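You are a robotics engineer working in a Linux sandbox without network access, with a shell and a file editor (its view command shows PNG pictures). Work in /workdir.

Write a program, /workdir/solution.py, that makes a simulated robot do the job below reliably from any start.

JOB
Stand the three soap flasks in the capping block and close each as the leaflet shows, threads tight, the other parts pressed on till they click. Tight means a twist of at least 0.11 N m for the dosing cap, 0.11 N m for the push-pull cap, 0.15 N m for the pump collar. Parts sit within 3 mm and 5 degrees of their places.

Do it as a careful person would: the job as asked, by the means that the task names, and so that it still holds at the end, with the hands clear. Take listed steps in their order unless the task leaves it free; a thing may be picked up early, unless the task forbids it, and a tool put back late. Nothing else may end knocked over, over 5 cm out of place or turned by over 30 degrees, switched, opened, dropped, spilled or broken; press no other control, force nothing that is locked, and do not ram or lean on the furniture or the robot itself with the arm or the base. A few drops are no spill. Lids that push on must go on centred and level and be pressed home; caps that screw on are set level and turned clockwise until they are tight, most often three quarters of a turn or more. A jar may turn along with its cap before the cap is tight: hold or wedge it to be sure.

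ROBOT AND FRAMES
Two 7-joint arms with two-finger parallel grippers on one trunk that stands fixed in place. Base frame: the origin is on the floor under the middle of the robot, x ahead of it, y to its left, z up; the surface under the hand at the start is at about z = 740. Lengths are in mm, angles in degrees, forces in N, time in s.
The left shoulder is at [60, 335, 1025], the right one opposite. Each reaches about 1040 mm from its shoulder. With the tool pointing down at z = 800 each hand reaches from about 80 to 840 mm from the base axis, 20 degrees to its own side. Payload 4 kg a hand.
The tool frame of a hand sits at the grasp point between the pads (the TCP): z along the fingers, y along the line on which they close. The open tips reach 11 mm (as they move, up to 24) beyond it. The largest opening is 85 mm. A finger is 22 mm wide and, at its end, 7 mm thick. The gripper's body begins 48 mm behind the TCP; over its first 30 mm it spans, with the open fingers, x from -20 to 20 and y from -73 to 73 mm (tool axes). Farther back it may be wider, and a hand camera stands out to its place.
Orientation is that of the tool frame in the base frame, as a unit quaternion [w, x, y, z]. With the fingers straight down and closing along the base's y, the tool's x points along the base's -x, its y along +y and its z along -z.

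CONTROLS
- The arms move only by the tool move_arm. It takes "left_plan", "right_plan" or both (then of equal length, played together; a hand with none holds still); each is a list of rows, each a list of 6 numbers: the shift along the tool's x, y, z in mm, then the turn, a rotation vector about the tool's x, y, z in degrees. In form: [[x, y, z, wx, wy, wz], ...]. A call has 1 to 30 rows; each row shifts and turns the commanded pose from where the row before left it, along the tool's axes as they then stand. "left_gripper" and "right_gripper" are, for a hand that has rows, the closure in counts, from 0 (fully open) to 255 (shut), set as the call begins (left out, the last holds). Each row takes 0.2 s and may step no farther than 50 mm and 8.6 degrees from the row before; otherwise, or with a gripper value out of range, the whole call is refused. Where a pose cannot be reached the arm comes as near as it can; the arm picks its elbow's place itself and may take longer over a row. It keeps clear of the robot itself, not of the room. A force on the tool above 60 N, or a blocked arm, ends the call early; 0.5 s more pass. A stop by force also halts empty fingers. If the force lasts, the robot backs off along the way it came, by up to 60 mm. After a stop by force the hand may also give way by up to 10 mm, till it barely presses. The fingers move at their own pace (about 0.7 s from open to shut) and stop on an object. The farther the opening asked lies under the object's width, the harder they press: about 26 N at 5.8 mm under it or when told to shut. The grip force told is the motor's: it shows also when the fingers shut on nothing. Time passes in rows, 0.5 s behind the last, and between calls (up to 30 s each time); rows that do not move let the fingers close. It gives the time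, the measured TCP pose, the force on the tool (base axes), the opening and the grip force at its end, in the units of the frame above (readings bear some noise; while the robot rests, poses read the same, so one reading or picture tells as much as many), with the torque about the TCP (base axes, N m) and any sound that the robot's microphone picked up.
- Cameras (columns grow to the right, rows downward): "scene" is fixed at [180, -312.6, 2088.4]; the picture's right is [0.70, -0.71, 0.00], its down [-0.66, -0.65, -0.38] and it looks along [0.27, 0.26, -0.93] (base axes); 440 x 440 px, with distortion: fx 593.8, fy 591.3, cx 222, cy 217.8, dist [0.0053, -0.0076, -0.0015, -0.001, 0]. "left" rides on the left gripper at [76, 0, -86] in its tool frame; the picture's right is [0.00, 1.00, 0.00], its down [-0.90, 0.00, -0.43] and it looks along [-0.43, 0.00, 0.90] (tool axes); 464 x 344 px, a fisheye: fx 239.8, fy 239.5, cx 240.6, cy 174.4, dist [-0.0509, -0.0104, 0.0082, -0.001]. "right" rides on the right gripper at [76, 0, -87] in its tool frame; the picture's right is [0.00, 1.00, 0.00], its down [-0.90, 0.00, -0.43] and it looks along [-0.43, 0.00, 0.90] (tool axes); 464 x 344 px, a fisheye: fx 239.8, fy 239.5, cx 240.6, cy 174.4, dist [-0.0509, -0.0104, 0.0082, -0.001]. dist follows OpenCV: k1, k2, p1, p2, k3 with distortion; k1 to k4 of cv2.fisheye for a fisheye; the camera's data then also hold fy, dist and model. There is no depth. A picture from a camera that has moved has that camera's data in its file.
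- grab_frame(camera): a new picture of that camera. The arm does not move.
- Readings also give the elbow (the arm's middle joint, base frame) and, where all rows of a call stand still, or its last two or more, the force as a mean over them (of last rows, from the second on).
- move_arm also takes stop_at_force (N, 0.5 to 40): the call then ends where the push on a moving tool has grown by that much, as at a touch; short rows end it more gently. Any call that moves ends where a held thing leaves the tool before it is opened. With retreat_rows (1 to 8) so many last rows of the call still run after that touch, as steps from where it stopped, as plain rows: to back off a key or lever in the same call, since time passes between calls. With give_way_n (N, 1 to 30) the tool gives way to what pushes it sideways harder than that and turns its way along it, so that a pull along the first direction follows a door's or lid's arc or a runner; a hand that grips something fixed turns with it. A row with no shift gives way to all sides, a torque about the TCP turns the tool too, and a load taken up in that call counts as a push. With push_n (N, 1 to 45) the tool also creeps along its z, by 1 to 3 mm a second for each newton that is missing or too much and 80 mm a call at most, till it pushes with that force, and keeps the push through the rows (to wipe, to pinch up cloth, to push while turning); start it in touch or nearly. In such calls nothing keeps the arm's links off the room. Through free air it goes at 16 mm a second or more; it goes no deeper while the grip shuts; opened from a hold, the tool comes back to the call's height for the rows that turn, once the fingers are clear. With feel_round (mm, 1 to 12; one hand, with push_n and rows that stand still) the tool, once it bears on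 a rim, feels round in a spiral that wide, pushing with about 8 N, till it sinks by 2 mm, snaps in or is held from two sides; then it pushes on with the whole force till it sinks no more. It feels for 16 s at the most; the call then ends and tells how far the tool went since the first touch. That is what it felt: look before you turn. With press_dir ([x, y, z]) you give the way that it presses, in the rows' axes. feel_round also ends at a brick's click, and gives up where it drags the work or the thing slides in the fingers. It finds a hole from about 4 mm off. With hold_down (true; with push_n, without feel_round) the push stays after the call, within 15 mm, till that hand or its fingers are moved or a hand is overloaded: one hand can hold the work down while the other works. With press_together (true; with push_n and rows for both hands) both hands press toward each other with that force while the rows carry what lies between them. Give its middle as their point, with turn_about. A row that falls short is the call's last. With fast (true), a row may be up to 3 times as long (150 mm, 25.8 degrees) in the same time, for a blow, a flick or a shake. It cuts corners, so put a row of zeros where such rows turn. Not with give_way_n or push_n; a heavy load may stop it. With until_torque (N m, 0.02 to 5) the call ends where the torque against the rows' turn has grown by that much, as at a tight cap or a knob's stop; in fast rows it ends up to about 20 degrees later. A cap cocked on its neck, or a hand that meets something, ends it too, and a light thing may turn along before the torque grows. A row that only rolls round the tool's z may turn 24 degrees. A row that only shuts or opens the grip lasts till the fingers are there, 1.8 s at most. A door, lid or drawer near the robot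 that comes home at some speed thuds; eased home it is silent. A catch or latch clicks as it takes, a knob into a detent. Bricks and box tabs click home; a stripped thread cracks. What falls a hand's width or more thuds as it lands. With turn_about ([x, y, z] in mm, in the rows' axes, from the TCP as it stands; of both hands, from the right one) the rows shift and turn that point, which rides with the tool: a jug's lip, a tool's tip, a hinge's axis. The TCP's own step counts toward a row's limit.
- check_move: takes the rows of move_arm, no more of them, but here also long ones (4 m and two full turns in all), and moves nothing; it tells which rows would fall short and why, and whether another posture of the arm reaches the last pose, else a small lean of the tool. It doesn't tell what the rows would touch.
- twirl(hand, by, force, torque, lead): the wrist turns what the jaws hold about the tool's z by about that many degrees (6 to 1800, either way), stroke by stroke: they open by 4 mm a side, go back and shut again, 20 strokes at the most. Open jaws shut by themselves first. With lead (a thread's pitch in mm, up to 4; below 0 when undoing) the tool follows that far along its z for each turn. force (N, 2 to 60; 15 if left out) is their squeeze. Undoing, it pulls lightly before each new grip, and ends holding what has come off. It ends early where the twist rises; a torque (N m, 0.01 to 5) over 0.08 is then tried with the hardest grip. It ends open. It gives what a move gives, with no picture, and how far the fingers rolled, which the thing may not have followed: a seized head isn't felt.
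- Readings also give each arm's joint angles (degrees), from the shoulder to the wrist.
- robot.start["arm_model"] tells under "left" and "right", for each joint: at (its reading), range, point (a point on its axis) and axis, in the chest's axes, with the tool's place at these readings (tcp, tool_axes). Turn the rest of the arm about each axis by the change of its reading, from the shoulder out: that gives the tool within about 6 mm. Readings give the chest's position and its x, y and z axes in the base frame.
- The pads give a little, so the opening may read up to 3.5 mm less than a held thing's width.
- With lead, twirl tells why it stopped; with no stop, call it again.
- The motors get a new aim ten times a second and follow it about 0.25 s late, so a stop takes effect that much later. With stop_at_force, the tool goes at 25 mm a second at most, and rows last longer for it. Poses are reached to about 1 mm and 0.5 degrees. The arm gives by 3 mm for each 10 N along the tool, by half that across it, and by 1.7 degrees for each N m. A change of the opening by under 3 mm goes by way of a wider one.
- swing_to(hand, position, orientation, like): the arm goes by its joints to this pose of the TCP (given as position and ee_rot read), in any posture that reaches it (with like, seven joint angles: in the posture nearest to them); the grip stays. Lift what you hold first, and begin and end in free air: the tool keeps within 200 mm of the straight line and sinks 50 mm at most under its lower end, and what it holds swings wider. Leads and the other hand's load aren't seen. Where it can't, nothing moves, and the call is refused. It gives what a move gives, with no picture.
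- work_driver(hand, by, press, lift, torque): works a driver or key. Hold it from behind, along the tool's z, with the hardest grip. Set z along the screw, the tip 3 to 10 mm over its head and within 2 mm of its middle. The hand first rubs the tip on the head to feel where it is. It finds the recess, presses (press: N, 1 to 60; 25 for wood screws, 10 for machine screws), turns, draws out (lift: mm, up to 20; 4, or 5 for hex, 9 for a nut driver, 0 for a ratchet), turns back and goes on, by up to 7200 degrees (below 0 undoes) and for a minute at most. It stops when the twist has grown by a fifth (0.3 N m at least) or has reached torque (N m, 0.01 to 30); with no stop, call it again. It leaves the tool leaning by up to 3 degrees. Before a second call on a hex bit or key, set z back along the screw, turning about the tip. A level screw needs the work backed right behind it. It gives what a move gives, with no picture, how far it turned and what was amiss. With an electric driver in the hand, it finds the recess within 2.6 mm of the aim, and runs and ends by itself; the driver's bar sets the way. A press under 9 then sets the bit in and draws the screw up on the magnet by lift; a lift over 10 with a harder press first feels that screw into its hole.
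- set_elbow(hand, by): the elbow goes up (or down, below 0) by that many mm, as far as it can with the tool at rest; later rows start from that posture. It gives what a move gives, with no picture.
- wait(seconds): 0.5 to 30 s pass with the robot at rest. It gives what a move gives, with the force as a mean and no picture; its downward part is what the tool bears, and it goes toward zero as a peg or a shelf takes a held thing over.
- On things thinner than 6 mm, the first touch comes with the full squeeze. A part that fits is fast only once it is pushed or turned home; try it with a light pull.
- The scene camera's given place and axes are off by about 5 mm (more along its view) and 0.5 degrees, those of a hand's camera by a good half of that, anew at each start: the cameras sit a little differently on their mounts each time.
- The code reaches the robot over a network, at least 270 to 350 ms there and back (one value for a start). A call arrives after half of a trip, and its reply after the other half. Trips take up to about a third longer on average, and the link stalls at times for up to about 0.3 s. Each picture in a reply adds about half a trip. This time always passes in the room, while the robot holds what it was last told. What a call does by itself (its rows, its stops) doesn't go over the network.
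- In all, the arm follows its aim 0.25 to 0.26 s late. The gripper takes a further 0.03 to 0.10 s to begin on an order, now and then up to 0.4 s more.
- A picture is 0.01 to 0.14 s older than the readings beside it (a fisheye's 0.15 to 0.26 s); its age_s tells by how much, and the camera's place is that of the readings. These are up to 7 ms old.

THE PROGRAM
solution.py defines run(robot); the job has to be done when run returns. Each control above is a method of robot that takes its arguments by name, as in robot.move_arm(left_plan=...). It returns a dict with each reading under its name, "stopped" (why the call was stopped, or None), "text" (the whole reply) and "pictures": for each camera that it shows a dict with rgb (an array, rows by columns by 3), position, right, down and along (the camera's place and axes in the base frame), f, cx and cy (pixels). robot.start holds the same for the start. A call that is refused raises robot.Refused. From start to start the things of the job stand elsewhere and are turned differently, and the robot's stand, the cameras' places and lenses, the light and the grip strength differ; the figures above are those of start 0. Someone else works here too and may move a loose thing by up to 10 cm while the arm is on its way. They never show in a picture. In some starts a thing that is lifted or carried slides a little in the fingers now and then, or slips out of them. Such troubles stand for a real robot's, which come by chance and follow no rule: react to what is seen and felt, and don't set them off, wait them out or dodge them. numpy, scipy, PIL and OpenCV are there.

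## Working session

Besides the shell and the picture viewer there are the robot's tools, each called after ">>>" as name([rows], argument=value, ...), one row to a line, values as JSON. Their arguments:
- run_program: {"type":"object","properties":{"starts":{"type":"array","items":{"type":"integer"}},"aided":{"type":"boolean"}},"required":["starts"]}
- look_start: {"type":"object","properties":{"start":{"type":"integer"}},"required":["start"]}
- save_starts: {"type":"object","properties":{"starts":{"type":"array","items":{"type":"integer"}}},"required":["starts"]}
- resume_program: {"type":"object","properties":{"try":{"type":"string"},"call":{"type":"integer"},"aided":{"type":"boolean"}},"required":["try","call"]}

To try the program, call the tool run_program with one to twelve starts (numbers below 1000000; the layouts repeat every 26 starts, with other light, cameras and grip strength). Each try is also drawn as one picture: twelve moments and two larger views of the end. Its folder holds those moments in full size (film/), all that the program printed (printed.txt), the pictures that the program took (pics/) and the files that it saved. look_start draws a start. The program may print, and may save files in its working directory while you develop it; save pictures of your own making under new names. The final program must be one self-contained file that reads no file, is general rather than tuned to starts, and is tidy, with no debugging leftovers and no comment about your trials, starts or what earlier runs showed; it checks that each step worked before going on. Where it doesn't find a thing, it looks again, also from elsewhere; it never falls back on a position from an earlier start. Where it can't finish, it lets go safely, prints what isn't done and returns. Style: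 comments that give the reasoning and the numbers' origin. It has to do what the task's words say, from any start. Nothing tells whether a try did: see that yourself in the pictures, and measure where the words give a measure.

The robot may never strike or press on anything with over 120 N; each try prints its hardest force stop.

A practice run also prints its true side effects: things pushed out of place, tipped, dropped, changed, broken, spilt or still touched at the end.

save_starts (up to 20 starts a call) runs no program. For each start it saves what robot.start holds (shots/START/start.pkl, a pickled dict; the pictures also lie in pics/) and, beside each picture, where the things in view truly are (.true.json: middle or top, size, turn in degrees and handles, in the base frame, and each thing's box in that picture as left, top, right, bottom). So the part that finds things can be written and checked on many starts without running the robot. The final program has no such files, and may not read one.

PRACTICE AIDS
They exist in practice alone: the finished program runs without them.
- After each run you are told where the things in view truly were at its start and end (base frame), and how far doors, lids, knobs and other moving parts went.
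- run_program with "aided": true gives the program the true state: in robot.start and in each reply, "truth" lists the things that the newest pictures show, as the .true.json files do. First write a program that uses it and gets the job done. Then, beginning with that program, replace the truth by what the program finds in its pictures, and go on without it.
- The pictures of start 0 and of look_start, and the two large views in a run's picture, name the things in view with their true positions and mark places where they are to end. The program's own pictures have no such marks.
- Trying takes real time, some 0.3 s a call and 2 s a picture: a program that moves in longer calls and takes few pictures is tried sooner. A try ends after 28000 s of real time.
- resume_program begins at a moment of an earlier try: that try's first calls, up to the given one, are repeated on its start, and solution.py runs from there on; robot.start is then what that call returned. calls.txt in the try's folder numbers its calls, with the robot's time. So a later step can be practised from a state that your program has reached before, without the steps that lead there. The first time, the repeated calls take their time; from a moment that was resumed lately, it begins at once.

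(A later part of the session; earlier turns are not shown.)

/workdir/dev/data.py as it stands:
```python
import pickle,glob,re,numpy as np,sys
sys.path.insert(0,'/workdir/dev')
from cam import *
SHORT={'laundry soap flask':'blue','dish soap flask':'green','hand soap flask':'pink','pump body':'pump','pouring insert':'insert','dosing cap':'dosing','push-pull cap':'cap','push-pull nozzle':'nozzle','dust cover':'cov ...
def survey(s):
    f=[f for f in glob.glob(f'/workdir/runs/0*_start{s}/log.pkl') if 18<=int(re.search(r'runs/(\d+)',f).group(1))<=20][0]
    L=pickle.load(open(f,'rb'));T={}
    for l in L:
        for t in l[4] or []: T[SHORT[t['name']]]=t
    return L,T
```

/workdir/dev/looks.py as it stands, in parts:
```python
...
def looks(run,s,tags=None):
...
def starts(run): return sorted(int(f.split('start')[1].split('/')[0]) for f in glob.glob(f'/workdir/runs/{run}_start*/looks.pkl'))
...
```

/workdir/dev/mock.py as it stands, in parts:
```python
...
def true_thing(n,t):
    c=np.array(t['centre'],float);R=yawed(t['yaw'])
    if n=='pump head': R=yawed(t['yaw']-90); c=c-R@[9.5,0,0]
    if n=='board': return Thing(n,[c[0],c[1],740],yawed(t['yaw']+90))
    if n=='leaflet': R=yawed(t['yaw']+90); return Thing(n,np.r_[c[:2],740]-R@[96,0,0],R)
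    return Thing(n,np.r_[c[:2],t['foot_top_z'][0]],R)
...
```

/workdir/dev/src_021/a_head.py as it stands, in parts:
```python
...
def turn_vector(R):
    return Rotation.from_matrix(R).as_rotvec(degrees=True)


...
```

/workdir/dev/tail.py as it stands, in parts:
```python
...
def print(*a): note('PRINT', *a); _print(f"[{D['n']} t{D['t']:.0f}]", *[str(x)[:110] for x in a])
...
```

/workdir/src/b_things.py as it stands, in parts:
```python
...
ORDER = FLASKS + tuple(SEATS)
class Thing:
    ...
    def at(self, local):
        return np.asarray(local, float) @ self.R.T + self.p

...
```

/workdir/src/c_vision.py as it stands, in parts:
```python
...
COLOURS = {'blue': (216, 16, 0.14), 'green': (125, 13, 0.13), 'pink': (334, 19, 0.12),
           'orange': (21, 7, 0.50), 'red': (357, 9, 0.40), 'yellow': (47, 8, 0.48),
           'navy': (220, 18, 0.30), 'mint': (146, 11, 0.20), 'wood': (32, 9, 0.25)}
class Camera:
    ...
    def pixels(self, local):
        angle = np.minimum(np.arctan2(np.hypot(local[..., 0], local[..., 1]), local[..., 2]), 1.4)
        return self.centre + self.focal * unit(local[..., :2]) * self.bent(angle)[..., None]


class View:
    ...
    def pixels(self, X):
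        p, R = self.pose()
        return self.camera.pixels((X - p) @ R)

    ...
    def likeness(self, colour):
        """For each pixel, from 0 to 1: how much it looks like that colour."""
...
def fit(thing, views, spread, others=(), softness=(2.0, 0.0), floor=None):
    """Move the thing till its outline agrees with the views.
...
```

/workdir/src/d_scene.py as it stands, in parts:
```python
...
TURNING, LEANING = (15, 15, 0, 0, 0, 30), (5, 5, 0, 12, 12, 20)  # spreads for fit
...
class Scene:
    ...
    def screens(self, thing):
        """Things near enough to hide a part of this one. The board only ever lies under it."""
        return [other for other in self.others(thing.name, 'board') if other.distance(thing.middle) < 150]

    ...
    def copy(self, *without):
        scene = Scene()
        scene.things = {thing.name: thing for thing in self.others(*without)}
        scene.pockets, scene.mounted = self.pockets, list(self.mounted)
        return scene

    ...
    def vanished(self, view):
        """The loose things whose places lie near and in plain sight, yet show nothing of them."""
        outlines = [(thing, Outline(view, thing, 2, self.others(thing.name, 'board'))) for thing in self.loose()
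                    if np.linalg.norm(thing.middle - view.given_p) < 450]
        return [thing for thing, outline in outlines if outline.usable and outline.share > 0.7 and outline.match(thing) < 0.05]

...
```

```bash
cd /workdir; cat dev/tail.py dev/sub.py dev/x5.py dev/rp.py dev/tr.sh dev/looks.py; ls runs | tail -15; cat dev/mock.py
```

```text
# ======== DEV ONLY
import pickle, sys, time, traceback
np.set_printoptions(precision=1, suppress=True, linewidth=200)
LONG = {'laundry soap flask': 'blue flask', 'dish soap flask': 'green flask', 'hand soap flask': 'pink flask', 'pump body': 'pump',
        'pouring insert': 'insert', 'push-pull nozzle': 'nozzle', 'pump collar': 'collar', 'closure board': 'board', 'closure leaflet': 'leaflet'}
D = dict(looks=[], lines=[], t=0, n=0, truth={}, job=None, step='')
def note(*a): D['lines'].append(f"{D['n']} t{D['t']:.0f} " + ' '.join(str(x) for x in a))
def true_thing(n, t):
    c = np.array(t['centre'], float); R = yawed(t['yaw'])
    if n == 'pump head': R = yawed(t['yaw'] - 90); c = c - R @ [9.5, 0, 0]
    if n == 'board': return Thing(n, [c[0], c[1], 740], yawed(t['yaw'] + 90))
    if n == 'leaflet': R = yawed(t['yaw'] + 90); return Thing(n, np.r_[c[:2], 740] - R @ [96, 0, 0], R)
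    return Thing(n, np.r_[c[:2], c[2] - SHAPES[n].height / 2 if t['tilt'] > 1 else t['foot_top_z'][0]], R)
class Spy:
    def __init__(s, robot): s.r = robot; s.Refused = robot.Refused; s.start = robot.start
    def __getattr__(s, k):
        def f(**a):
            D['n'] += 1
            try: r = getattr(s.r, k)(**a)
            except s.Refused as e: note('REFUSED', k, e); raise
            if k == 'grab_frame':
                D['pic'] = r['pictures'][a['camera']]; D['seen'] = {LONG.get(t['name'], t['name']): t for t in r.get('truth') or []}; D['truth'].update(D['seen'])
                return r
            D['t'] = r['t']; h = a.get('hand') or ('left' if 'left_plan' in a else 'right')
            fr = sys._getframe(); who = []
            while fr:
                if fr.f_code.co_name not in ('f', 'call', 'follow', 'swing', 'slide') and not fr.f_code.co_name.startswith('_'): who.append(fr.f_code.co_name)
                fr = fr.f_back
            arm = D['job'].arms[h == 'right']
            note(' .', k[:2], h[0], '<'.join(who[:2]), len(a.get(h + '_plan', [])), r[h + '_position'], 'e', np.array(r[h + '_position']) - arm.aim[0], 'F', r[h + '_contact_force'], 'Tz', r[h + '_wrist_torque'][2],
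                 'w', r[h + '_gripper_width'], r[h + '_gripper_force'], r.get('heard', ''), str(r['stopped'] or '')[:110], '' if 'like' not in a or np.abs(np.array(a['like']) - r[h + '_joint angles']).max() < 10 else ('POSTURE', np.array(a['like']), r[h + '_joint angles']))
            return r
        return f
_look0 = Arm.look
def _look(arm):
    v = _look0(arm); tag = sys._getframe(1).f_code.co_name; S = D['job'].scene; pic = dict(D['pic'])
    pic['rgb'] = cv2.imencode('.png', pic['rgb'])[1]
    D['looks'].append(dict(tag=tag, step=D['step'], n=D['n'], arm=arm.name, pic=pic, p=arm.p, R=arm.R, opening=arm.opening, truth=D['seen'], mount=arm.camera.mount, cast=arm.camera.cast,
                           held=arm.held and (arm.held.name, arm.held.p, arm.held.R), scene={k: (t.p, t.R, t.match) for k, t in S.things.items()}, mounted=list(S.mounted), pockets=S.pockets))
    n = arm.held.name if arm.held else D['step']
    if n in D['seen'] and n in S.things and tag != 'overview':
        t = D['seen'][n]; b = arm.load() if arm.held else S[n]; e = true_thing(n, t).p - b.p if t['tilt'] < 30 else np.array(t['centre']) - b.middle
        note('LOOK', tag, n, 'true-belief', e, 'tool', e @ arm.R, 'tilt', t['tilt'], 'yaw', t['yaw'], 'foot', t['foot_top_z'][0])
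    return v
Arm.look = _look
def _wrap(cls, name, before=None, after=None):
    f = getattr(cls, name)
    def _g(s, *a, **k):
        if before: before(s, *a)
        r = f(s, *a, **k)
        if after: after(s, r, *a)
        return r
    setattr(cls, name, _g)
def _step(job, name): D['step'] = name; note('== MOUNT', name)
_wrap(Job, 'mount', _step)
def _plan(job, plan):
    D['step'] = plan.held.name
    note('PICK', plan.held.name, plan.arm.name, 'lean %.0f/%.0f cost %.0f open %.0f' % (angle_between(plan.pick.posture.R[:, 2], -UP), angle_between(plan.place.posture.R[:, 2], -UP), plan.cost, plan.pick.opening), 'from', plan.pick.thing.p, 'tilt %.0f' % plan.pick.thing.tilt, 'to', plan.place.thing.p, 'held', plan.held.p)
_wrap(Job, 'pick', _plan)
def _tracked(S, r, name, *a):
    t = D['seen'].get(name) if 'seen' in D else None
    note('TRACK', name, r and ('match %.2f' % r.match), (r and t and t['tilt'] < 30) and ('err', r.p - true_thing(name, t).p))
_wrap(Scene, 'track', None, _tracked)
_wrap(Job, 'resistance', None, lambda job, r, *a: note('TORQUE %.2f' % r))
_wrap(Job, 'twist', None, lambda job, r, *a: abs(r) > 6 and note('TWIST %.0f' % r))
_print = print
def print(*a): note('PRINT', *a); _print(f"[{D['n']} t{D['t']:.0f}]", *[str(x)[:110] for x in a])
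_init0 = Job.__init__
def _init(job, robot): D['job'] = job; _init0(job, robot)
Job.__init__ = _init
_run0 = run
def run(robot):
    t0 = time.process_time()
    try: _run0(Spy(robot))
    except Exception: print(traceback.format_exc()[-100:]); note(traceback.format_exc())
    finally:
        note('END cpu %.0f' % (time.process_time() - t0))
        open('trace.txt', 'w').write('\n'.join(D['lines']) + '\n'); pickle.dump(D['looks'], open('looks.pkl', 'wb'))
def sub(f,*pairs):
    f='/workdir/src/'+f+'.py';s=open(f).read()
    for a,b in pairs:
        if isinstance(a,tuple):
            i=s.index(a[0]);j=s.index(a[1],i) if a[1] else len(s);s=s[:i]+b+s[j:]
        else:
            assert a in s,(f,a);s=s.replace(a,b)
    open(f,'w').write(s)


# ======== experiment: only some steps, with drops
PINK = ['pink flask', 'pump', 'collar', 'pump head']
CASES = {493.5: (PINK, ['pump head']), 538.5: (PINK, ['pump head']), 432.4: (PINK, ['pump head']), 415.9: (PINK, ['askew']),
         438.5: (['blue flask', 'insert'], ['insert']), 508.3: (['green flask', 'push-pull cap'], ['push-pull cap'] * 2)}
_set_on = Job.set_on
def _drop(job, arm, seat):
    if seat.name == 'pump head' and 'askew' in D['todo']:
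        D['todo'].remove('askew'); seat = seat.moved(R=seat.R @ yawed(100))
    if seat.name in D['todo']:
        D['todo'].remove(seat.name)
        p, R = hand_for(arm.held, seat); goal = job.reach(arm, p + UP * (job.scene.entry(seat.name) + 30), R)
        job.park(job.arms[arm is job.arms[0]])
        route = job.planner.route(arm, goal); u = np.random.default_rng(int(arm.p[0]) + D['n']).uniform(.2, .9)
        arm.swing(arm.posture_at(arm.q + u * (arm.exact(route[0]) - arm.q)))
        print('DROP', seat.name, arm.load().p)
        held, arm.held = arm.held, None; arm.set_opening(arm.opening + 8); arm.held = held; arm.set_opening(0)
    return _set_on(job, arm, seat)
Job.set_on = _drop
Scene.next = property(lambda S: next((n for n in D['steps'] if n not in S.mounted), None))
_do0, _mount0 = Job.do, Job.mount
def _do(job):
    x = job.arms[0].robot.start['left_position'][0]
    steps, todo = CASES[min(CASES, key=lambda k: abs(k - x))]; D['steps'], D['todo'] = steps, list(todo)
    _do0(job)
Job.do = _do
Job.mount = lambda job, name: name in D['steps'] and _mount0(job, name)
"replay the planner on a logged scene"
from st1 import *
def logged(run,s,n):
    L=pickle.load(open(f'/workdir/runs/{run}_start{s}/looks.pkl','rb'));l=next(l for l in L if l['n']>=n)
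    job=Job(Robot(s%26));S=job.scene;S.mounted=l['mounted'];S.pockets=l['pockets']
    for k,(p,R,m) in l['scene'].items(): S.things[k]=Thing(k,p,R);S[k].match=m
    for arm in job.arms: arm.q=arm.exact(job.park_posture(arm));arm.parked=True
    return job
#!/bin/bash
# tr.sh run start from to
awk -v a=$3 -v b=$4 '$1+0>=a && $1+0<=b' /workdir/runs/$1_start$2/trace.txt | sed 's/stopped in row \([0-9]*\) ([a-z]* hand): /STOP\1 /; s/the force on the tool changed.*/force/; s/  */ /g; s/, / /g; s/true-belief/tb/' | cut -c1-${5:-170}
import os;os.environ['OMP_NUM_THREADS']=os.environ['OPENBLAS_NUM_THREADS']='1'
from vis import *
import glob
cv2.setNumThreads(1)
def looks(run,s,tags=None):
    L=pickle.load(open(f'/workdir/runs/{run}_start{s}/looks.pkl','rb'));cams={}
    last={l['arm']:l for l in L}
    for l in L:
        if tags and l['tag'] not in tags: continue
        pic=dict(l['pic']);pic['rgb']=cv2.imdecode(pic['rgb'],1)
        if l['arm'] not in cams:
            c=cams[l['arm']]=Camera(pic);c.mount=last[l['arm']]['mount'];c.cast=last[l['arm']]['cast']
        l['view']=View(cams[l['arm']],pic,l['p'],l['R'],l['opening']);l['s']=s
        S=Scene();S.mounted=l['mounted'];S.pockets=l['pockets']
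        for k,(p,R,m) in l['scene'].items(): S.things[k]=Thing(k,p,R);S[k].match=m
        l['S']=S
        yield l
def starts(run): return sorted(int(f.split('start')[1].split('/')[0]) for f in glob.glob(f'/workdir/runs/{run}_start*/looks.pkl'))
def examined(run,s):
    "groups of close-ups on one thing"
    grp=[]
    for l in looks(run,s):
        if l['tag']=='close_ups':
            v=l['view'];sight=v.hand_R@unit(np.array([-0.2,0,1]))
            l['name']=min(ORDER,key=lambda n:angle_between(l['S'][n].middle-v.given_p,sight)+.1*abs(np.linalg.norm(l['S'][n].middle-v.given_p)-180-SHAPES[n].height))
            if grp and not(np.allclose(grp[0]['S'][grp[0]['name']].p,l['S'][l['name']].p) and len(grp)<4): yield grp;grp=[]
            grp.append(l)
        elif grp: yield grp;grp=[]
    if grp: yield grp
026_start15
026_start2
026_start5
027_start1
027_start10
027_start13
027_start14
027_start16
027_start17
027_start18
027_start23
027_start3
027_start4
027_start7
027_start8
"kinematic mock: runs the job on the fitted scenes, no pictures"
import os;os.environ['OMP_NUM_THREADS']=os.environ['OPENBLAS_NUM_THREADS']='1'
import sys,glob,pickle,time
exec(''.join(open(f).read() for f in sorted(glob.glob('/workdir/src/?_*.py'))))
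sys.path.insert(0,'/workdir/dev')
import data
np.set_printoptions(precision=1,suppress=True,linewidth=170)
NAME={'blue':'blue flask','green':'green flask','pink':'pink flask','pump':'pump','insert':'insert','dosing':'dosing cap','cap':'push-pull cap','nozzle':'nozzle','cover':'dust cover','collar':'collar','head':'pump head','board':'board','leaflet':'leaflet'}
SC=pickle.load(open('/workdir/dev/scenes.pkl','rb'))
if not os.path.exists('/workdir/dev/truth.pkl'): pickle.dump({s:{NAME[k]:t for k,t in data.survey(s)[1].items()} for s in range(26)},open('/workdir/dev/truth.pkl','wb'))
TR=pickle.load(open('/workdir/dev/truth.pkl','rb'))
def true_thing(n,t):
    c=np.array(t['centre'],float);R=yawed(t['yaw'])
    if n=='pump head': R=yawed(t['yaw']-90); c=c-R@[9.5,0,0]
    if n=='board': return Thing(n,[c[0],c[1],740],yawed(t['yaw']+90))
    if n=='leaflet': R=yawed(t['yaw']+90); return Thing(n,np.r_[c[:2],740]-R@[96,0,0],R)
    return Thing(n,np.r_[c[:2],t['foot_top_z'][0]],R)
class Robot:
    class Refused(Exception): pass
    def __init__(s,n): s.start=pickle.load(open(f'/workdir/shots/{n}/start.pkl','rb'))
def mock(n,flip=False):
    job=Job(Robot(n));S=job.scene;out=[];st={'t':0,'min':99}
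    def fill(views):
        for k,(p,R) in SC[n][0].items(): S.things[k]=Thing(k,p,R)
        S.pockets=SC[n][1]
        for k,t in TR[n].items():
            if t['tilt']<3: S.things[k]=true_thing(k,t)
            elif t['tilt']<30: S.things[k]=Thing(k,np.array(t['centre'])-UP*SHAPES[k].height/2).nudged(np.r_[0,0,0,t['tilt'],0,0])
            elif flip and k in CUPS and t['tilt']>60: S.things[k]=S[k].nudged(np.r_[0,0,0,0,0,180.])
        for t in S.things.values():
            t.match=1.
            if t.tilt<1 and t.name in PARTS and t.name!='pump head': t.R=S['block'].R
    fill(0);S.survey=fill;S.track=lambda name,views:S[name];S.refine=lambda *a:out.append('ex:'+a[0][:4]);S.vanished=lambda v:[]
    for arm in job.arms:
        def swing(po,halvings=2,arm=arm):
            q=arm.exact(po);r=job.planner.swing_room(arm,arm.q,q);st['t']+=1.2+np.abs(q-arm.q).max()/18
            if r<-3: out.append(f'[tight {arm.name[0]} {r:.0f} t{st["t"]:.0f}]')
            arm.q,arm.p,arm.R,arm.aim,arm.parked,arm.stopped=q,po.p,po.R,(po.p,po.R),False,None
        def follow(poses,arm=arm,**o):
            st['t']+=1+.2*len(poses);arm.aim=arm.p,arm.R=poses[-1];arm.parked=False;arm.stopped=None
            if 'stop_at_force' in o and arm.held and arm.held.name in PRESSED: arm.aim=arm.p,arm.R=arm.p+UP*16,arm.R
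            elif 'stop_at_force' in o and arm.held: arm.aim=arm.p,arm.R=arm.p+UP*8,arm.R
            po=arm.posture_for(arm.p,arm.R,900)
            if po is None: out.append(f'[noik {arm.name[0]} {arm.p}]')
            else: arm.q=arm.exact(po)
            arm.heard='snap'
            if 'until_torque' in o:
                st['turn']=st.get('turn',0)+8*len(poses)
                if st['turn']>540: st['turn']=0;arm.stopped='x'
            arm.torque=np.array([0,0,.5])
            return 'stop_at_force' in o and arm.opening==0
        def so(w,arm=arm): st['t']+=1.3;arm.opening=w
        arm.swing,arm.follow,arm.set_opening,arm.look=swing,follow,so,lambda:None
    def grip(arm,held,width): arm.held=held;arm.opening=width
    job.grip=grip;globals()['balance']=lambda *a:0
    pk=job.pick
    def pick(plan):
        l=lambda R:round(angle_between(R[:,2],-UP))
        out.append(f"{plan.held.name.split()[0][:4]}{'-'+plan.held.name[-3:] if plan.held.name=='pump head' else ''}:{plan.arm.name[0].upper()}{l(plan.pick.posture.R)}/{l(plan.place.posture.R)}"+(f'c{plan.cost:.0f}' if plan.cost>22 else '')+('' if plan.place.thing.p[2]>745 and plan.place.thing.tilt<3 else '*'));return pk(plan)
    job.pick=pick;job.search=lambda :(_ for _ in ()).throw(KeyError('stop'));dr=job.drag;job.drag=lambda n:(out.append('DRAG'),dr(n));globals()['print']=lambda *a:out.append('<'+str(a[0])[:70]+'>')
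    t0=time.time()
    try: job.do()
    except (Trouble,KeyError) as e: out.append(f'FAIL {e}')
    return f'{n}: '+' '.join(out)+f' | t{st["t"]:.0f} cpu{time.time()-t0:.0f}'
if __name__=='__main__':
    from multiprocessing import Pool
    ss=[int(a) for a in sys.argv[1:]] or range(26)
    for r in Pool(2).imap(mock,ss): sys.stdout.write(r+'\n')
```

```bash
cd /workdir; grep -n "MOUNT\|PRINT" runs/027_start13/trace.txt | cut -c1-150; tail -32 runs/027_start13/trace.txt | sed 's/stopped in row \([0-9]*\) ([a-z]* hand): /STOP\1 /; s/the force on the tool changed.*/force/; s/  */ /g; s/, / /g' | cut -c1-190
```

```text
38:57 t188 == MOUNT blue flask
50:66 t221 PRINT blue flask: the blue flask slipped out of the fingers
103:116 t363 == MOUNT blue flask
115:125 t404 PRINT blue flask: the blue flask slipped out of the fingers
153:160 t506 == MOUNT blue flask
192:194 t629 PRINT blue flask: the blue flask slipped out of the fingers
229:228 t725 == MOUNT blue flask
304:295 t904 == MOUNT green flask
322:309 t945 == MOUNT pink flask
341:324 t985 == MOUNT insert
352:332 t999 PRINT insert: the insert slipped out of the fingers
387:367 t1090 == MOUNT insert
416:393 t1157 PRINT insert: the robot refused a swing (it found no way there; nothing moved)
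438:415 t1214 == MOUNT insert
456:429 t1250 == MOUNT dosing cap
506:468 t1344 == MOUNT push-pull cap
555:506 t1440 == MOUNT nozzle
598:542 t1524 == MOUNT dust cover
616:556 t1554 == MOUNT pump
635:571 t1588 == MOUNT collar
700:620 t1708 == MOUNT pump head
738:653 t1784 PRINT The three flasks stand in the block and are closed.
626 t1720 . mo l take_hold<pick 5 [505.6 -161.5 779.4] e [ 0.1 -0.2 0.3] F [0.3 1.0 0.4] Tz -0.01 w 39.9 0.0 
627 t1722 . mo l set_opening<grip 1 [505.6 -161.4 779.3] e [ 0.1 -0.1 0.2] F [-1.0 -0.1 -0.2] Tz -0.05 w 25.7 33.0 
628 t1723 . mo l rise<pick 2 [505.3 -161.5 813.4] e [-0.2 -0.2 -0.4] F [-0.3 -0.1 0.1] Tz 0.0 w 25.7 32.7 
629 t1726 . sw l travel<set_on 0 [505.4 -161.5 979.7] e [ 0.1 0. -0.3] F [-0.3 0.6 -0.6] Tz -0.01 w 25.7 33.2 
630 t1728 . sw l travel<set_on 0 [658.6 16.3 968.9] e [-0.1 0.3 0.5] F [0.5 -0.2 0.4] Tz -0.02 w 25.7 33.1 
631 t1729 . sw l set_on<mount 0 [658.8 15.8 950.7] e [ 0.1 -0.2 0.3] F [-0.9 -0.4 0.6] Tz 0.01 w 25.7 32.7 
632 t1735 . mo l bear_down<set_on 30 [662.8 15.6 937.0] e [ 4.1 -0.4 22.6] F [-0.9 0.7 1.5] Tz 0.05 w 25.7 32.2 STOP23 force
633 t1736 . mo l rise<set_on 1 [663.4 16.1 948.8] e [ 0.6 0.5 -1.6] F [0.4 -0.3 -0.8] Tz 0.01 w 25.7 32.7 
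634 t1737 . sw l set_on<mount 0 [660.6 16.0 951.0] e [ 0.3 -0. 0.6] F [-0.7 0.9 0.1] Tz 0.01 w 25.7 32.3 
635 t1743 . mo l bear_down<set_on 30 [661.9 15.4 930.3] e [ 1.6 -0.6 15.9] F [0.0 0.1 0.2] Tz -0.01 w 25.7 32.9 STOP27 force
636 t1745 . mo l set_opening<release 1 [661.0 16.6 930.3] e [-0.9 1.2 0. ] F [1.0 -0.4 1.3] Tz -0.02 w 39.8 0.0 
637 t1746 . mo l let_go<mount 1 [657.0 16.0 949.1] e [-0.8 0.5 -0.8] F [0.0 -0.1 -0.2] Tz 0.03 w 39.8 0.1 
638 t1747 . mo l rise<let_go 2 [657.0 15.7 985.6] e [-0.8 0.2 1.2] F [0.0 0.1 -0.1] Tz 0.05 w 39.8 0.0 
639 t1748 . mo l set_opening<fingertips_on 1 [656.9 15.5 984.9] e [-0.9 0. 0.5] F [-0.6 -0.6 0.4] Tz -0.01 w 0.0 27.2 
640 t1750 . sw l travel<fingertips_on 0 [669.0 14.2 964.2] e [-0.3 0.4 -0.5] F [0.0 0.7 0.8] Tz 0.02 w 0.0 26.4 
641 t1752 . sw l fingertips_on<press_home 0 [669.0 13.7 954.6] e [-0.3 -0.1 -0.1] F [-0.1 -0.6 -0.6] Tz 0.03 w 0.0 26.9 
642 t1754 . mo l bear_down<fingertips_on 12 [669.5 13.9 940.9] e [0.2 0.1 8.2] F [0.1 0.1 0.4] Tz -0.07 w 0.0 26.5 STOP10 force
643 t1760 . mo l bear_down<press_home 21 [674.5 12.9 940.8] e [ 5. -1. 24.9] F [0.8 0.3 4.1] Tz -0.01 w 0.0 22.9 STOP21 force
644 t1765 . mo l bear_down<press_home 21 [677.5 11.8 936.8] e [ 3. -1.1 21. ] F [0.2 2.0 25.9] Tz 0.0 w 0.0 22.8 
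645 t1766 . mo l rise<press_home 2 [674.5 12.6 947.3] e [ 0. -0.3 -3.5] F [-1.1 -0.4 -1.2] Tz 0.02 w 0.0 26.5 
646 t1766 LOOK confirm pump head true-belief [-4.3 -0.1 3. ] tool [-3.3 1.2 -3.9] tilt 3 yaw -89.0 foot 889.0
646 t1766 TRACK pump head None None
647 t1768 . mo l set_opening<close_ups 1 [674.4 12.6 947.4] e [-0.1 -0.3 -3.4] F [0.0 0.0 0.5] Tz 0.01 w 85.3 0.0 
648 t1770 . sw l travel<close_ups 0 [619.4 27.5 1009.2] e [-0.1 0.4 -0.3] F [0.0 0.1 -0.4] Tz -0.02 w 85.3 0.0 
649 t1770 LOOK close_ups pump head true-belief [-4.3 -0.1 3. ] tool [-3.9 1.2 -3.4] tilt 3 yaw -89.0 foot 889.0
650 t1772 . mo l set_opening<close_ups 1 [619.5 27.5 1009.3] e [-0. 0.4 -0.2] F [0.8 0.4 -0.1] Tz 0.01 w 85.3 0.1 
651 t1780 . sw l travel<close_ups 0 [618.2 15.1 1009.3] e [ 0.2 -0.2 -0.2] F [-0.9 0.2 -0.1] Tz -0.01 w 85.3 0.0 
652 t1780 LOOK close_ups pump head true-belief [-4.3 -0.1 3. ] tool [ 1.4 -0.1 -5.1] tilt 3 yaw -89.0 foot 889.0
652 t1780 TRACK pump head match 0.56 ('err' array([ 0.2 0.1 -3. ]))
653 t1784 . sw l park<withdraw 0 [399.9 450.2 1070.2] e [-0.1 0.2 0.2] F [-0.8 0.4 -0.5] Tz 0.0 w 85.3 0.1 
653 t1784 PRINT The three flasks stand in the block and are closed.
653 t1784 END cpu 323
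```

```bash
cd /workdir; for s in 4 7 8 10 13 14 16; do echo "-- $s"; grep -h "bear_down<set_on\|bear_down<press" runs/027_start$s/trace.txt | awk '{ if ($0 ~ /snap/ || $0 ~ /press_home/ || $0 ~ /F \[[^]]* (1[0-9]|2[0-9])\./) print }' | sed 's/stopped in row \([0-9]*\) ([a-z]* hand): /STOP\1 /; s/the force on the tool changed.*/force/; s/  */ /g; s/, / /g' | cut -c1-190; done
```

```text
-- 4
93 t283 . mo l bear_down<set_on 28 [710.2 84.7 898.1] e [ 1.2 -0.6 12.7] F [-0.6 0.9 1.3] Tz -0.01 w 15.9 28.8 snap STOP28 force
193 t505 . mo r bear_down<set_on 29 [708.7 -0.2 904.5] e [-0.7 0.2 11.5] F [-0.9 -1.4 10.9] Tz 0.0 w 16.3 28.8 snap 
208 t536 . mo r bear_down<set_on 30 [710.6 0.3 899.8] e [ 1.1 0.5 11.7] F [-3.4 -1.3 11.4] Tz 0.03 w 27.1 29.4 snap 
287 t713 . mo r bear_down<set_on 30 [709.9 -84.2 926.7] e [ 0.4 0.1 12. ] F [-0.9 0.9 0.6] Tz 0.01 w 26.0 28.7 snap STOP30 force
-- 7
103 t305 . mo r bear_down<set_on 28 [660.3 83.7 897.5] e [ 1.6 1.1 12.2] F [0.2 -0.6 1.1] Tz 0.0 w 16.0 22.6 snap STOP28 force
197 t528 . mo r bear_down<set_on 29 [658.7 -1.7 904.8] e [-0.1 0.3 11.9] F [-1.5 0.0 13.2] Tz 0.02 w 17.2 23.2 snap 
212 t558 . mo r bear_down<set_on 30 [659.7 -0.7 900.1] e [ 0.9 0.8 12.4] F [-0.6 -0.3 1.1] Tz 0.0 w 27.0 22.3 snap STOP30 force
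281 t726 . mo r bear_down<set_on 30 [661.3 -85.6 925.1] e [ 0.5 0.1 12.4] F [-0.8 -0.2 0.4] Tz 0.02 w 26.0 22.7 snap STOP30 force
-- 8
150 t433 . mo l bear_down<set_on 28 [660.2 183.6 896.8] e [ 0.2 -0.3 12.8] F [-1.0 1.1 0.6] Tz 0.03 w 15.3 39.9 snap STOP27 force
250 t659 . mo l bear_down<set_on 29 [660.6 101.0 903.8] e [ 0.1 -0.5 11.5] F [0.2 0.1 1.2] Tz 0.01 w 17.1 39.6 snap STOP28 force
265 t690 . mo l bear_down<set_on 30 [659.2 99.7 898.9] e [ 0.2 -0.6 12. ] F [-0.5 -0.3 1.5] Tz -0.01 w 27.5 39.8 snap STOP30 force
335 t867 . mo r bear_down<set_on 30 [658.8 16.6 928.8] e [ 1.5 0.5 14.4] F [-0.7 0.4 1.6] Tz -0.04 w 25.4 39.3 snap STOP30 force
-- 10
204 t623 . mo l bear_down<set_on 28 [660.3 136.2 896.8] e [ 0.4 0.2 12.4] F [0.3 0.1 0.5] Tz 0.02 w 16.1 43.8 snap STOP27 force
298 t845 . mo l bear_down<set_on 29 [659.7 50.8 904.3] e [-0.2 0.8 12.5] F [-0.3 -0.1 -0.2] Tz 0.0 w 16.7 43.7 snap STOP29 force
313 t879 . mo r bear_down<set_on 30 [659.3 49.7 900.2] e [ 1.1 0.1 12.8] F [-1.1 -0.7 0.9] Tz -0.03 w 26.9 44.1 snap STOP30 force
382 t1044 . mo r bear_down<set_on 30 [660.8 -34.9 923.0] e [ 1.4 -0.4 10.7] F [0.0 -0.6 12.1] Tz 0.0 w 25.6 44.3 snap 
-- 13
426 t1247 . mo l bear_down<set_on 28 [660.3 184.9 895.9] e [-0.1 -0.1 12.3] F [-1.0 -0.4 0.0] Tz -0.01 w 16.0 33.0 snap STOP28 force
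533 t1509 . mo l bear_down<set_on 29 [660.0 99.8 903.8] e [ 0.1 0.3 11.7] F [1.2 0.2 1.0] Tz 0.01 w 17.0 32.2 snap STOP29 force
553 t1551 . mo l bear_down<set_on 30 [660.4 99.4 898.8] e [ 0.7 0.1 12.6] F [-0.2 1.0 1.0] Tz -0.01 w 27.1 32.6 snap STOP30 force
643 t1760 . mo l bear_down<press_home 21 [674.5 12.9 940.8] e [ 5. -1. 24.9] F [0.8 0.3 4.1] Tz -0.01 w 0.0 22.9 STOP21 force
644 t1765 . mo l bear_down<press_home 21 [677.5 11.8 936.8] e [ 3. -1.1 21. ] F [0.2 2.0 25.9] Tz 0.0 w 0.0 22.8 
-- 14
275 t813 . mo l bear_down<set_on 28 [610.8 184.2 895.4] e [-0.2 0.4 12.3] F [0.4 0.5 -0.5] Tz -0.04 w 15.6 30.0 snap STOP26 force
356 t1001 . mo l bear_down<set_on 29 [608.7 97.5 905.3] e [-0.1 -0.3 12.3] F [-0.7 0.8 2.1] Tz 0.01 w 15.9 29.4 snap STOP29 force
371 t1034 . mo l bear_down<set_on 30 [609.1 100.4 899.4] e [ 0.5 0.6 12.3] F [-1.9 0.6 -0.6] Tz -0.02 w 28.0 30.2 snap STOP28 force
447 t1227 . mo r bear_down<set_on 30 [611.8 15.0 924.7] e [ 0.3 -0.3 12.8] F [-0.1 0.1 1.4] Tz -0.05 w 26.2 30.2 snap STOP30 force
-- 16
150 t461 . mo l bear_down<set_on 28 [610.8 184.1 898.1] e [ 1.7 -0.1 12.4] F [-0.5 -0.2 1.5] Tz 0.02 w 15.9 22.2 snap STOP26 force
269 t757 . mo l bear_down<set_on 29 [610.8 100.3 904.3] e [ 0.6 0. 12.4] F [-0.5 0.1 2.2] Tz -0.01 w 16.3 22.0 snap STOP27 force
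285 t798 . mo r bear_down<set_on 30 [606.8 97.6 899.8] e [ 1. 0.6 12.4] F [-0.4 0.2 0.3] Tz 0.03 w 28.0 21.6 snap STOP30 force
359 t972 . mo r bear_down<set_on 30 [610.2 15.4 922.9] e [ 0.5 -0.2 11.2] F [-1.7 0.5 0.7] Tz 0.0 w 25.3 22.0 snap STOP30 force
```

```bash
cd /workdir/dev; cat > e7.py <<'E'
from looks import *
for run,s,n,name in (('027',17,130,'pink flask'),('027',16,157,'dosing cap')):
    for l in looks(run,s,['sight']):
        if abs(l['n']-n)<=1:
            S=l['S'];was=S[name];v=l['view']
            now=fit(was,[v],TURNING,S.screens(was),(3,1.5,0))
            print(s,l['n'],name,'match',round(now.match,2),now.middle-was.middle,turn_vector(now.R@was.R.T),'was',was.p,was.tilt,l['truth'].get(name),[t.name for t in S.vanished(v)])
            im=v.rgb.astype(np.uint8).copy()
            for u in v.pixels(was.at(was.shape.points)).round().astype(int): cv2.circle(im,tuple(u),0,(255,255,0))
            cv2.imwrite(f'a{s}.png',np.hstack([im[...,::-1],np.dstack([(v.likeness(was.shape.colour)*255*(.5+.5*v.clear)).astype(np.uint8)]*3)]))
cv2.imwrite('a.png',np.vstack([cv2.imread('a17.png'),cv2.imread('a16.png')]))
E
python e7.py; ./tr.sh 027 17 126 131; ./tr.sh 027 16 154 158
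```

```text
17 130 pink flask match 0.58 [-1.41 -1.98  0.  ] [ -0.    -0.   -21.74] was [704.34 149.49 740.  ] 0.00011537638153295799 {'name': 'hand soap flask', 'centre': [704.0, 148.0, 800.0], 'size': [52.0, 34.0, 120.0], 'yaw': -36.0, 'tilt': 0, 'foot_top_z': [740.0, 860.0]} []
16 157 dosing cap match 0.11 [ 6.05 -2.52  0.  ] [ 0.    0.   -8.55] was [480.  40. 740.] 0.00011459665254114654 {'name': 'dosing cap', 'centre': [479.0, 41.0, 760.0], 'size': [36.0, 36.0, 40.0], 'yaw': 158.0, 'tilt': 0, 'foot_top_z': [740.0, 780.0]} []
126 t386 . mo l rise<let_go 5 [660.1 2.0 917.9] e [-0.6 0.7 -0.7] F [0.2 -0.7 -0.8] Tz 0.0 w 48.3 0.1 
127 t386 LOOK confirm green flask tb [-0.8 -0.2 0. ] tool [-0.2 -0.8 0. ] tilt 0 yaw -91.0 foot 748.0
127 t386 TRACK green flask match 0.46 ('err' array([ 0.6 -3.3 -0. ]))
127 t386 == MOUNT pink flask
127 t386 PICK pink flask left lean 0/0 cost 15 open 66 from [704.3 149.5 740. ] tilt 0 to [480. 200. 740.] held [ 0. 0. 79.8]
128 t393 . mo l set_opening<sight 1 [660.1 1.6 917.7] e [-0.6 0.3 -0.9] F [-0.1 -0.2 0.9] Tz 0.0 w 66.4 0.0 
129 t396 . sw l travel<sight 0 [704.2 149.6 908.3] e [-0.1 0.1 0.3] F [0.0 0.2 0.6] Tz -0.02 w 66.4 0.1 
130 t396 LOOK sight pink flask tb [-0.3 -1.5 -0. ] tool [-1.4 0.7 0. ] tilt 0 yaw -36.0 foot 740.0
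130 t396 TRACK pink flask None None
130 t396 PRINT pink flask: the pink flask is not where it was
131 t398 . mo l rise<free_hands 2 [704.2 149.5 938.5] e [-0.1 0. 0.5] F [0.3 -0.8 -0.7] Tz 0.03 w 66.4 0.2 
154 t466 . mo l set_opening<sight 1 [610.5 184.0 936.2] e [-0.3 -0.1 -0. ] F [-0.2 0.4 1.5] Tz 0.02 w 49.9 0.0 
155 t468 . sw l travel<sight 0 [479.6 40.1 899.9] e [-0.4 0.1 -0.1] F [-0.5 -0.1 -0.2] Tz -0.02 w 49.9 0.1 
156 t470 . sw l travel<sight 0 [480.1 40.3 827.5] e [ 0.1 0.3 -0.5] F [0.4 0.1 -0.4] Tz -0.02 w 49.9 0.1 
157 t470 LOOK sight dosing cap tb [-1. 1. 0.] tool [-1.3 -0.6 0. ] tilt 0 yaw 158.0 foot 740.0
157 t470 TRACK dosing cap None None
157 t470 PRINT dosing cap: the dosing cap is not where it was
158 t472 . mo l rise<free_hands 2 [479.9 40.3 858.8] e [-0.1 0.3 0.8] F [0.5 0.5 -1.0] Tz 0.0 w 49.9 0.0 
```

View /workdir/dev/a.png

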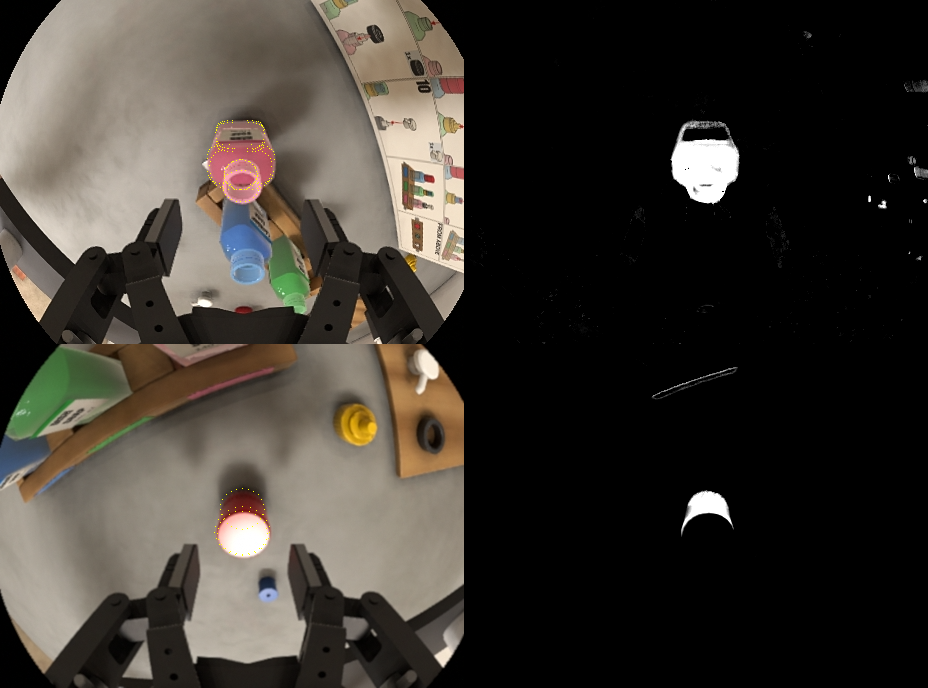

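```bash
cd /workdir/dev; cat vis.py | head -30; cat ev6.py
```

```text
import sys;sys.path.insert(0,'/workdir/dev')
from data import *
import show,time,os
exec(''.join(open(f'/workdir/src/{f}.py').read() for f in ('a_head','b_things','c_vision','d_scene')))
np.set_printoptions(precision=2,suppress=True,linewidth=170)
NAME={'blue':'blue flask','green':'green flask','pink':'pink flask','pump':'pump','insert':'insert','dosing':'dosing cap','cap':'push-pull cap','nozzle':'nozzle','cover':'dust cover','collar':'collar','head':'pump head','board':'board','leaflet':'leaflet'}
def qR(q): return Rotation.from_quat([q[1],q[2],q[3],q[0]]).as_matrix()
def mkviews(L,cams=None,bal=True):
    cams=cams or {};V=[]
    for n,c,p,r,T in L:
        if c=='scene': continue
        if c not in cams: cams[c]=Camera(p)
        v=View(cams[c],p,np.array(r[c+'_position']),qR(r[c+'_ee_rot']),r[c+'_gripper_width']);v.name=n;v.hand=c;v.truth={NAME[SHORT[t['name']]]:t for t in T or []};V.append(v)
    if bal:
        for c in cams: balance(cams[c],[v for v in V if v.hand==c])
    return V,cams
def true_thing(n,t):
    c=np.array(t['centre'],float);R=yawed(t['yaw'])
    if n=='pump head': R=yawed(t['yaw']-90); c=c-R@[9.5,0,0]
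    if n=='board': return Thing(n,[c[0],c[1],740],yawed(t['yaw']+90))
    if n=='leaflet': R=yawed(t['yaw']+90); return Thing(n,np.r_[c[:2],740]-R@[96,0,0],R)
    return Thing(n,np.r_[c[:2],t['foot_top_z'][0]],R)
def load(s):
    L,T=survey(s);V,cams=mkviews(L)
    return V,cams,{NAME[k]:t for k,t in T.items()}
def crop(v,t,half=None,n=150,mode='rgb',draw=True):
    o=Outline(v,t,0);half=half or 0.75*max(t.shape.height,2*t.shape.radius)
    g=np.linspace(-half,half,n);X,Y=np.meshgrid(g,g)
    P=o.eye+np.dstack([X,Y,np.full_like(X,o.range)])@o.axes.T
    uv=v.pixels(P).astype('f4')
"spout test on single views and on surveys"
from looks import *
def ridge(views,head,leaflet,screens):
    yaws=np.arange(-180,180,4)
    local=np.array([[[r,y,19.5] for r in range(17,31,2)] for y in (0,-6.5,6.5)],float)
    X=head.at(np.array([local@yawed(a).T for a in yaws]))
    total,count=0.,0.3
    for view in views:
        like,ok=view.sample(view.likeness('white'),X)
        ok&=~view.sample(view.covered_by(leaflet),X)[0]
        ok=ok.all(1)
        total=total+((like[:,0]-like[:,1:].max(1))*ok).mean(1);count=count+ok.mean(1)
    sc=total/count
    sc=(2*sc+np.roll(sc,1)+np.roll(sc,-1))/4
    b=np.argmax(sc);second=sc[np.abs(wrap(yaws-yaws[b]))>25].max()
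    return yaws[b],sc[b],second
if __name__=='__main__':
  for run in sys.argv[1:]:
    for s in starts(run):
        ov=[];out=[]
        for l in looks(run,s):
            t=l['truth'].get('pump head');S=l['S']
            if l['tag']=='overview':
                ov.append(l);continue
            if ov:
                tr=[o['truth']['pump head'] for o in ov if 'pump head' in o['truth']]
                if tr and tr[0]['tilt']<3 and 'pump head' in S.things:
                    h=true_thing('pump head',tr[0]);V=nearest([o['view'] for o in ov],h)
                    out.append('O %d %.2f/%.2f'%ridge(V,h,S['leaflet'],[]))
                ov=[]
            if t and t['tilt']<3 and l['step']=='pump head' and l['tag'] in('sight','confirm'):
                h=true_thing('pump head',t)
                out.append(l['tag'][0]+' %d %.2f/%.2f'%ridge([l['view']],h,S['leaflet'],[]))
        print(run,s,' | '.join(out))
```

```bash
cd /workdir/dev; cat > ev7.py <<'E'
"single-view tracking: yaw held or free, glare left out or not"
from looks import *
from multiprocessing import Pool
def one(a):
    run,s=a;out=[]
    for l in looks(run,s,['sight','confirm']):
        name=l['step'];t=l['truth'].get(name);S=l['S'];v=l['view']
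        if not t or t['tilt']>2 or name in('pump head',) : continue
        was=S[name];tr=true_thing(name,t)
        if np.linalg.norm((was.p-tr.p)[:2])>5: continue
        row=[];clear0=v.clear.copy()
        for spread,g in ((TURNING,999),((15,15,0,0,0,0),999),((15,15,0,0,0,0),240)):
            v.clear=clear0&~((v.rgb.max(2)>g)&(v.likeness(was.shape.colour)<.5)) if was.shape.colour in COLOURS else clear0
            now=fit(was,[v],spread,S.screens(was),(3,1.5,0))
            row+= [now.match,np.linalg.norm((now.p-tr.p)[:2])]
        out.append((name,l['tag'],run,s,l['n'],np.linalg.norm((was.p-tr.p)[:2]),*row))
    return out
if __name__=='__main__':
    jobs=[(r,s) for r in sys.argv[1:] for s in starts(r)]
    R=sum(Pool(2).map(one,jobs),[])
    for name in ORDER:
        for tag in('sight','confirm'):
            A=np.array([r[5:] for r in R if r[0]==name and r[1]==tag])
            if len(A): print(name[:8].ljust(8),tag[0],len(A),'was %.1f'%A[:,0].mean(),*['| m %.2f min %.2f e %.1f max %.1f'%(A[:,i].mean(),A[:,i].min(),A[:,i+1].mean(),A[:,i+1].max()) for i in(1,3,5)])
E
ls ../runs | cut -c1-3 | uniq -c | tail -12 | tr '\n' ' '; time python ev7.py 027 023 024 022 2>&1 | tail -30
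```

```text
      1 016       1 017       4 018      11 019      11 020      12 021       2 022       4 023       2 024       6 025       6 026      12 027 blue fla s 17 was 0.9 | m 0.80 min 0.53 e 1.0 max 1.6 | m 0.79 min 0.54 e 1.0 max 1.6 | m 0.80 min 0.65 e 0.9 max 1.6
blue fla c 14 was 0.6 | m 0.72 min 0.63 e 1.6 max 4.2 | m 0.72 min 0.60 e 1.5 max 4.2 | m 0.72 min 0.59 e 1.6 max 4.3
green fl s 15 was 1.1 | m 0.72 min 0.50 e 1.4 max 2.6 | m 0.72 min 0.52 e 1.3 max 2.8 | m 0.72 min 0.53 e 1.3 max 2.8
green fl c 14 was 1.1 | m 0.53 min 0.44 e 2.2 max 3.6 | m 0.53 min 0.44 e 2.3 max 4.2 | m 0.53 min 0.45 e 2.3 max 4.6
pink fla s 19 was 1.1 | m 0.79 min 0.58 e 1.2 max 4.0 | m 0.77 min 0.58 e 1.2 max 3.4 | m 0.77 min 0.58 e 1.2 max 3.4
pink fla c 14 was 0.7 | m 0.67 min 0.62 e 2.6 max 4.6 | m 0.67 min 0.63 e 2.6 max 4.6 | m 0.68 min 0.63 e 2.6 max 4.6
insert   s 15 was 0.8 | m 0.82 min 0.37 e 1.4 max 3.2 | m 0.81 min 0.37 e 1.4 max 3.2 | m 0.82 min 0.37 e 1.4 max 3.2
insert   c 14 was 1.6 | m 0.76 min 0.25 e 1.1 max 2.4 | m 0.76 min 0.24 e 1.1 max 2.3 | m 0.76 min 0.24 e 1.1 max 2.3
dosing c s 16 was 0.8 | m 0.77 min 0.11 e 1.7 max 7.9 | m 0.77 min 0.11 e 1.7 max 7.9 | m 0.83 min 0.44 e 1.2 max 2.9
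push-pul s 9 was 0.9 | m 0.76 min 0.36 e 1.3 max 2.7 | m 0.76 min 0.37 e 1.3 max 2.7 | m 0.81 min 0.54 e 1.0 max 1.5
nozzle   s 20 was 1.3 | m 0.86 min 0.64 e 1.9 max 5.1 | m 0.84 min 0.57 e 1.8 max 4.2 | m 0.84 min 0.57 e 1.8 max 4.2
nozzle   c 9 was 0.6 | m 0.80 min 0.77 e 1.2 max 2.3 | m 0.81 min 0.75 e 1.2 max 2.2 | m 0.81 min 0.75 e 1.2 max 2.2
dust cov s 10 was 1.2 | m 0.83 min 0.74 e 1.3 max 2.6 | m 0.83 min 0.74 e 1.3 max 2.6 | m 0.83 min 0.74 e 1.3 max 2.6
dust cov c 8 was 0.9 | m 0.83 min 0.69 e 1.4 max 2.9 | m 0.83 min 0.70 e 1.4 max 2.9 | m 0.83 min 0.70 e 1.4 max 2.9
pump     s 8 was 1.0 | m 0.64 min 0.53 e 1.6 max 2.1 | m 0.64 min 0.53 e 1.6 max 2.1 | m 0.64 min 0.53 e 1.6 max 2.1
pump     c 8 was 0.7 | m 0.61 min 0.56 e 1.1 max 2.4 | m 0.61 min 0.56 e 1.2 max 2.5 | m 0.61 min 0.56 e 1.2 max 2.5
collar   s 11 was 1.3 | m 0.85 min 0.67 e 1.0 max 1.8 | m 0.85 min 0.69 e 1.0 max 1.8 | m 0.85 min 0.69 e 1.0 max 1.8
real	0m26.819s
user	0m46.462s
sys	0m0.951s
```

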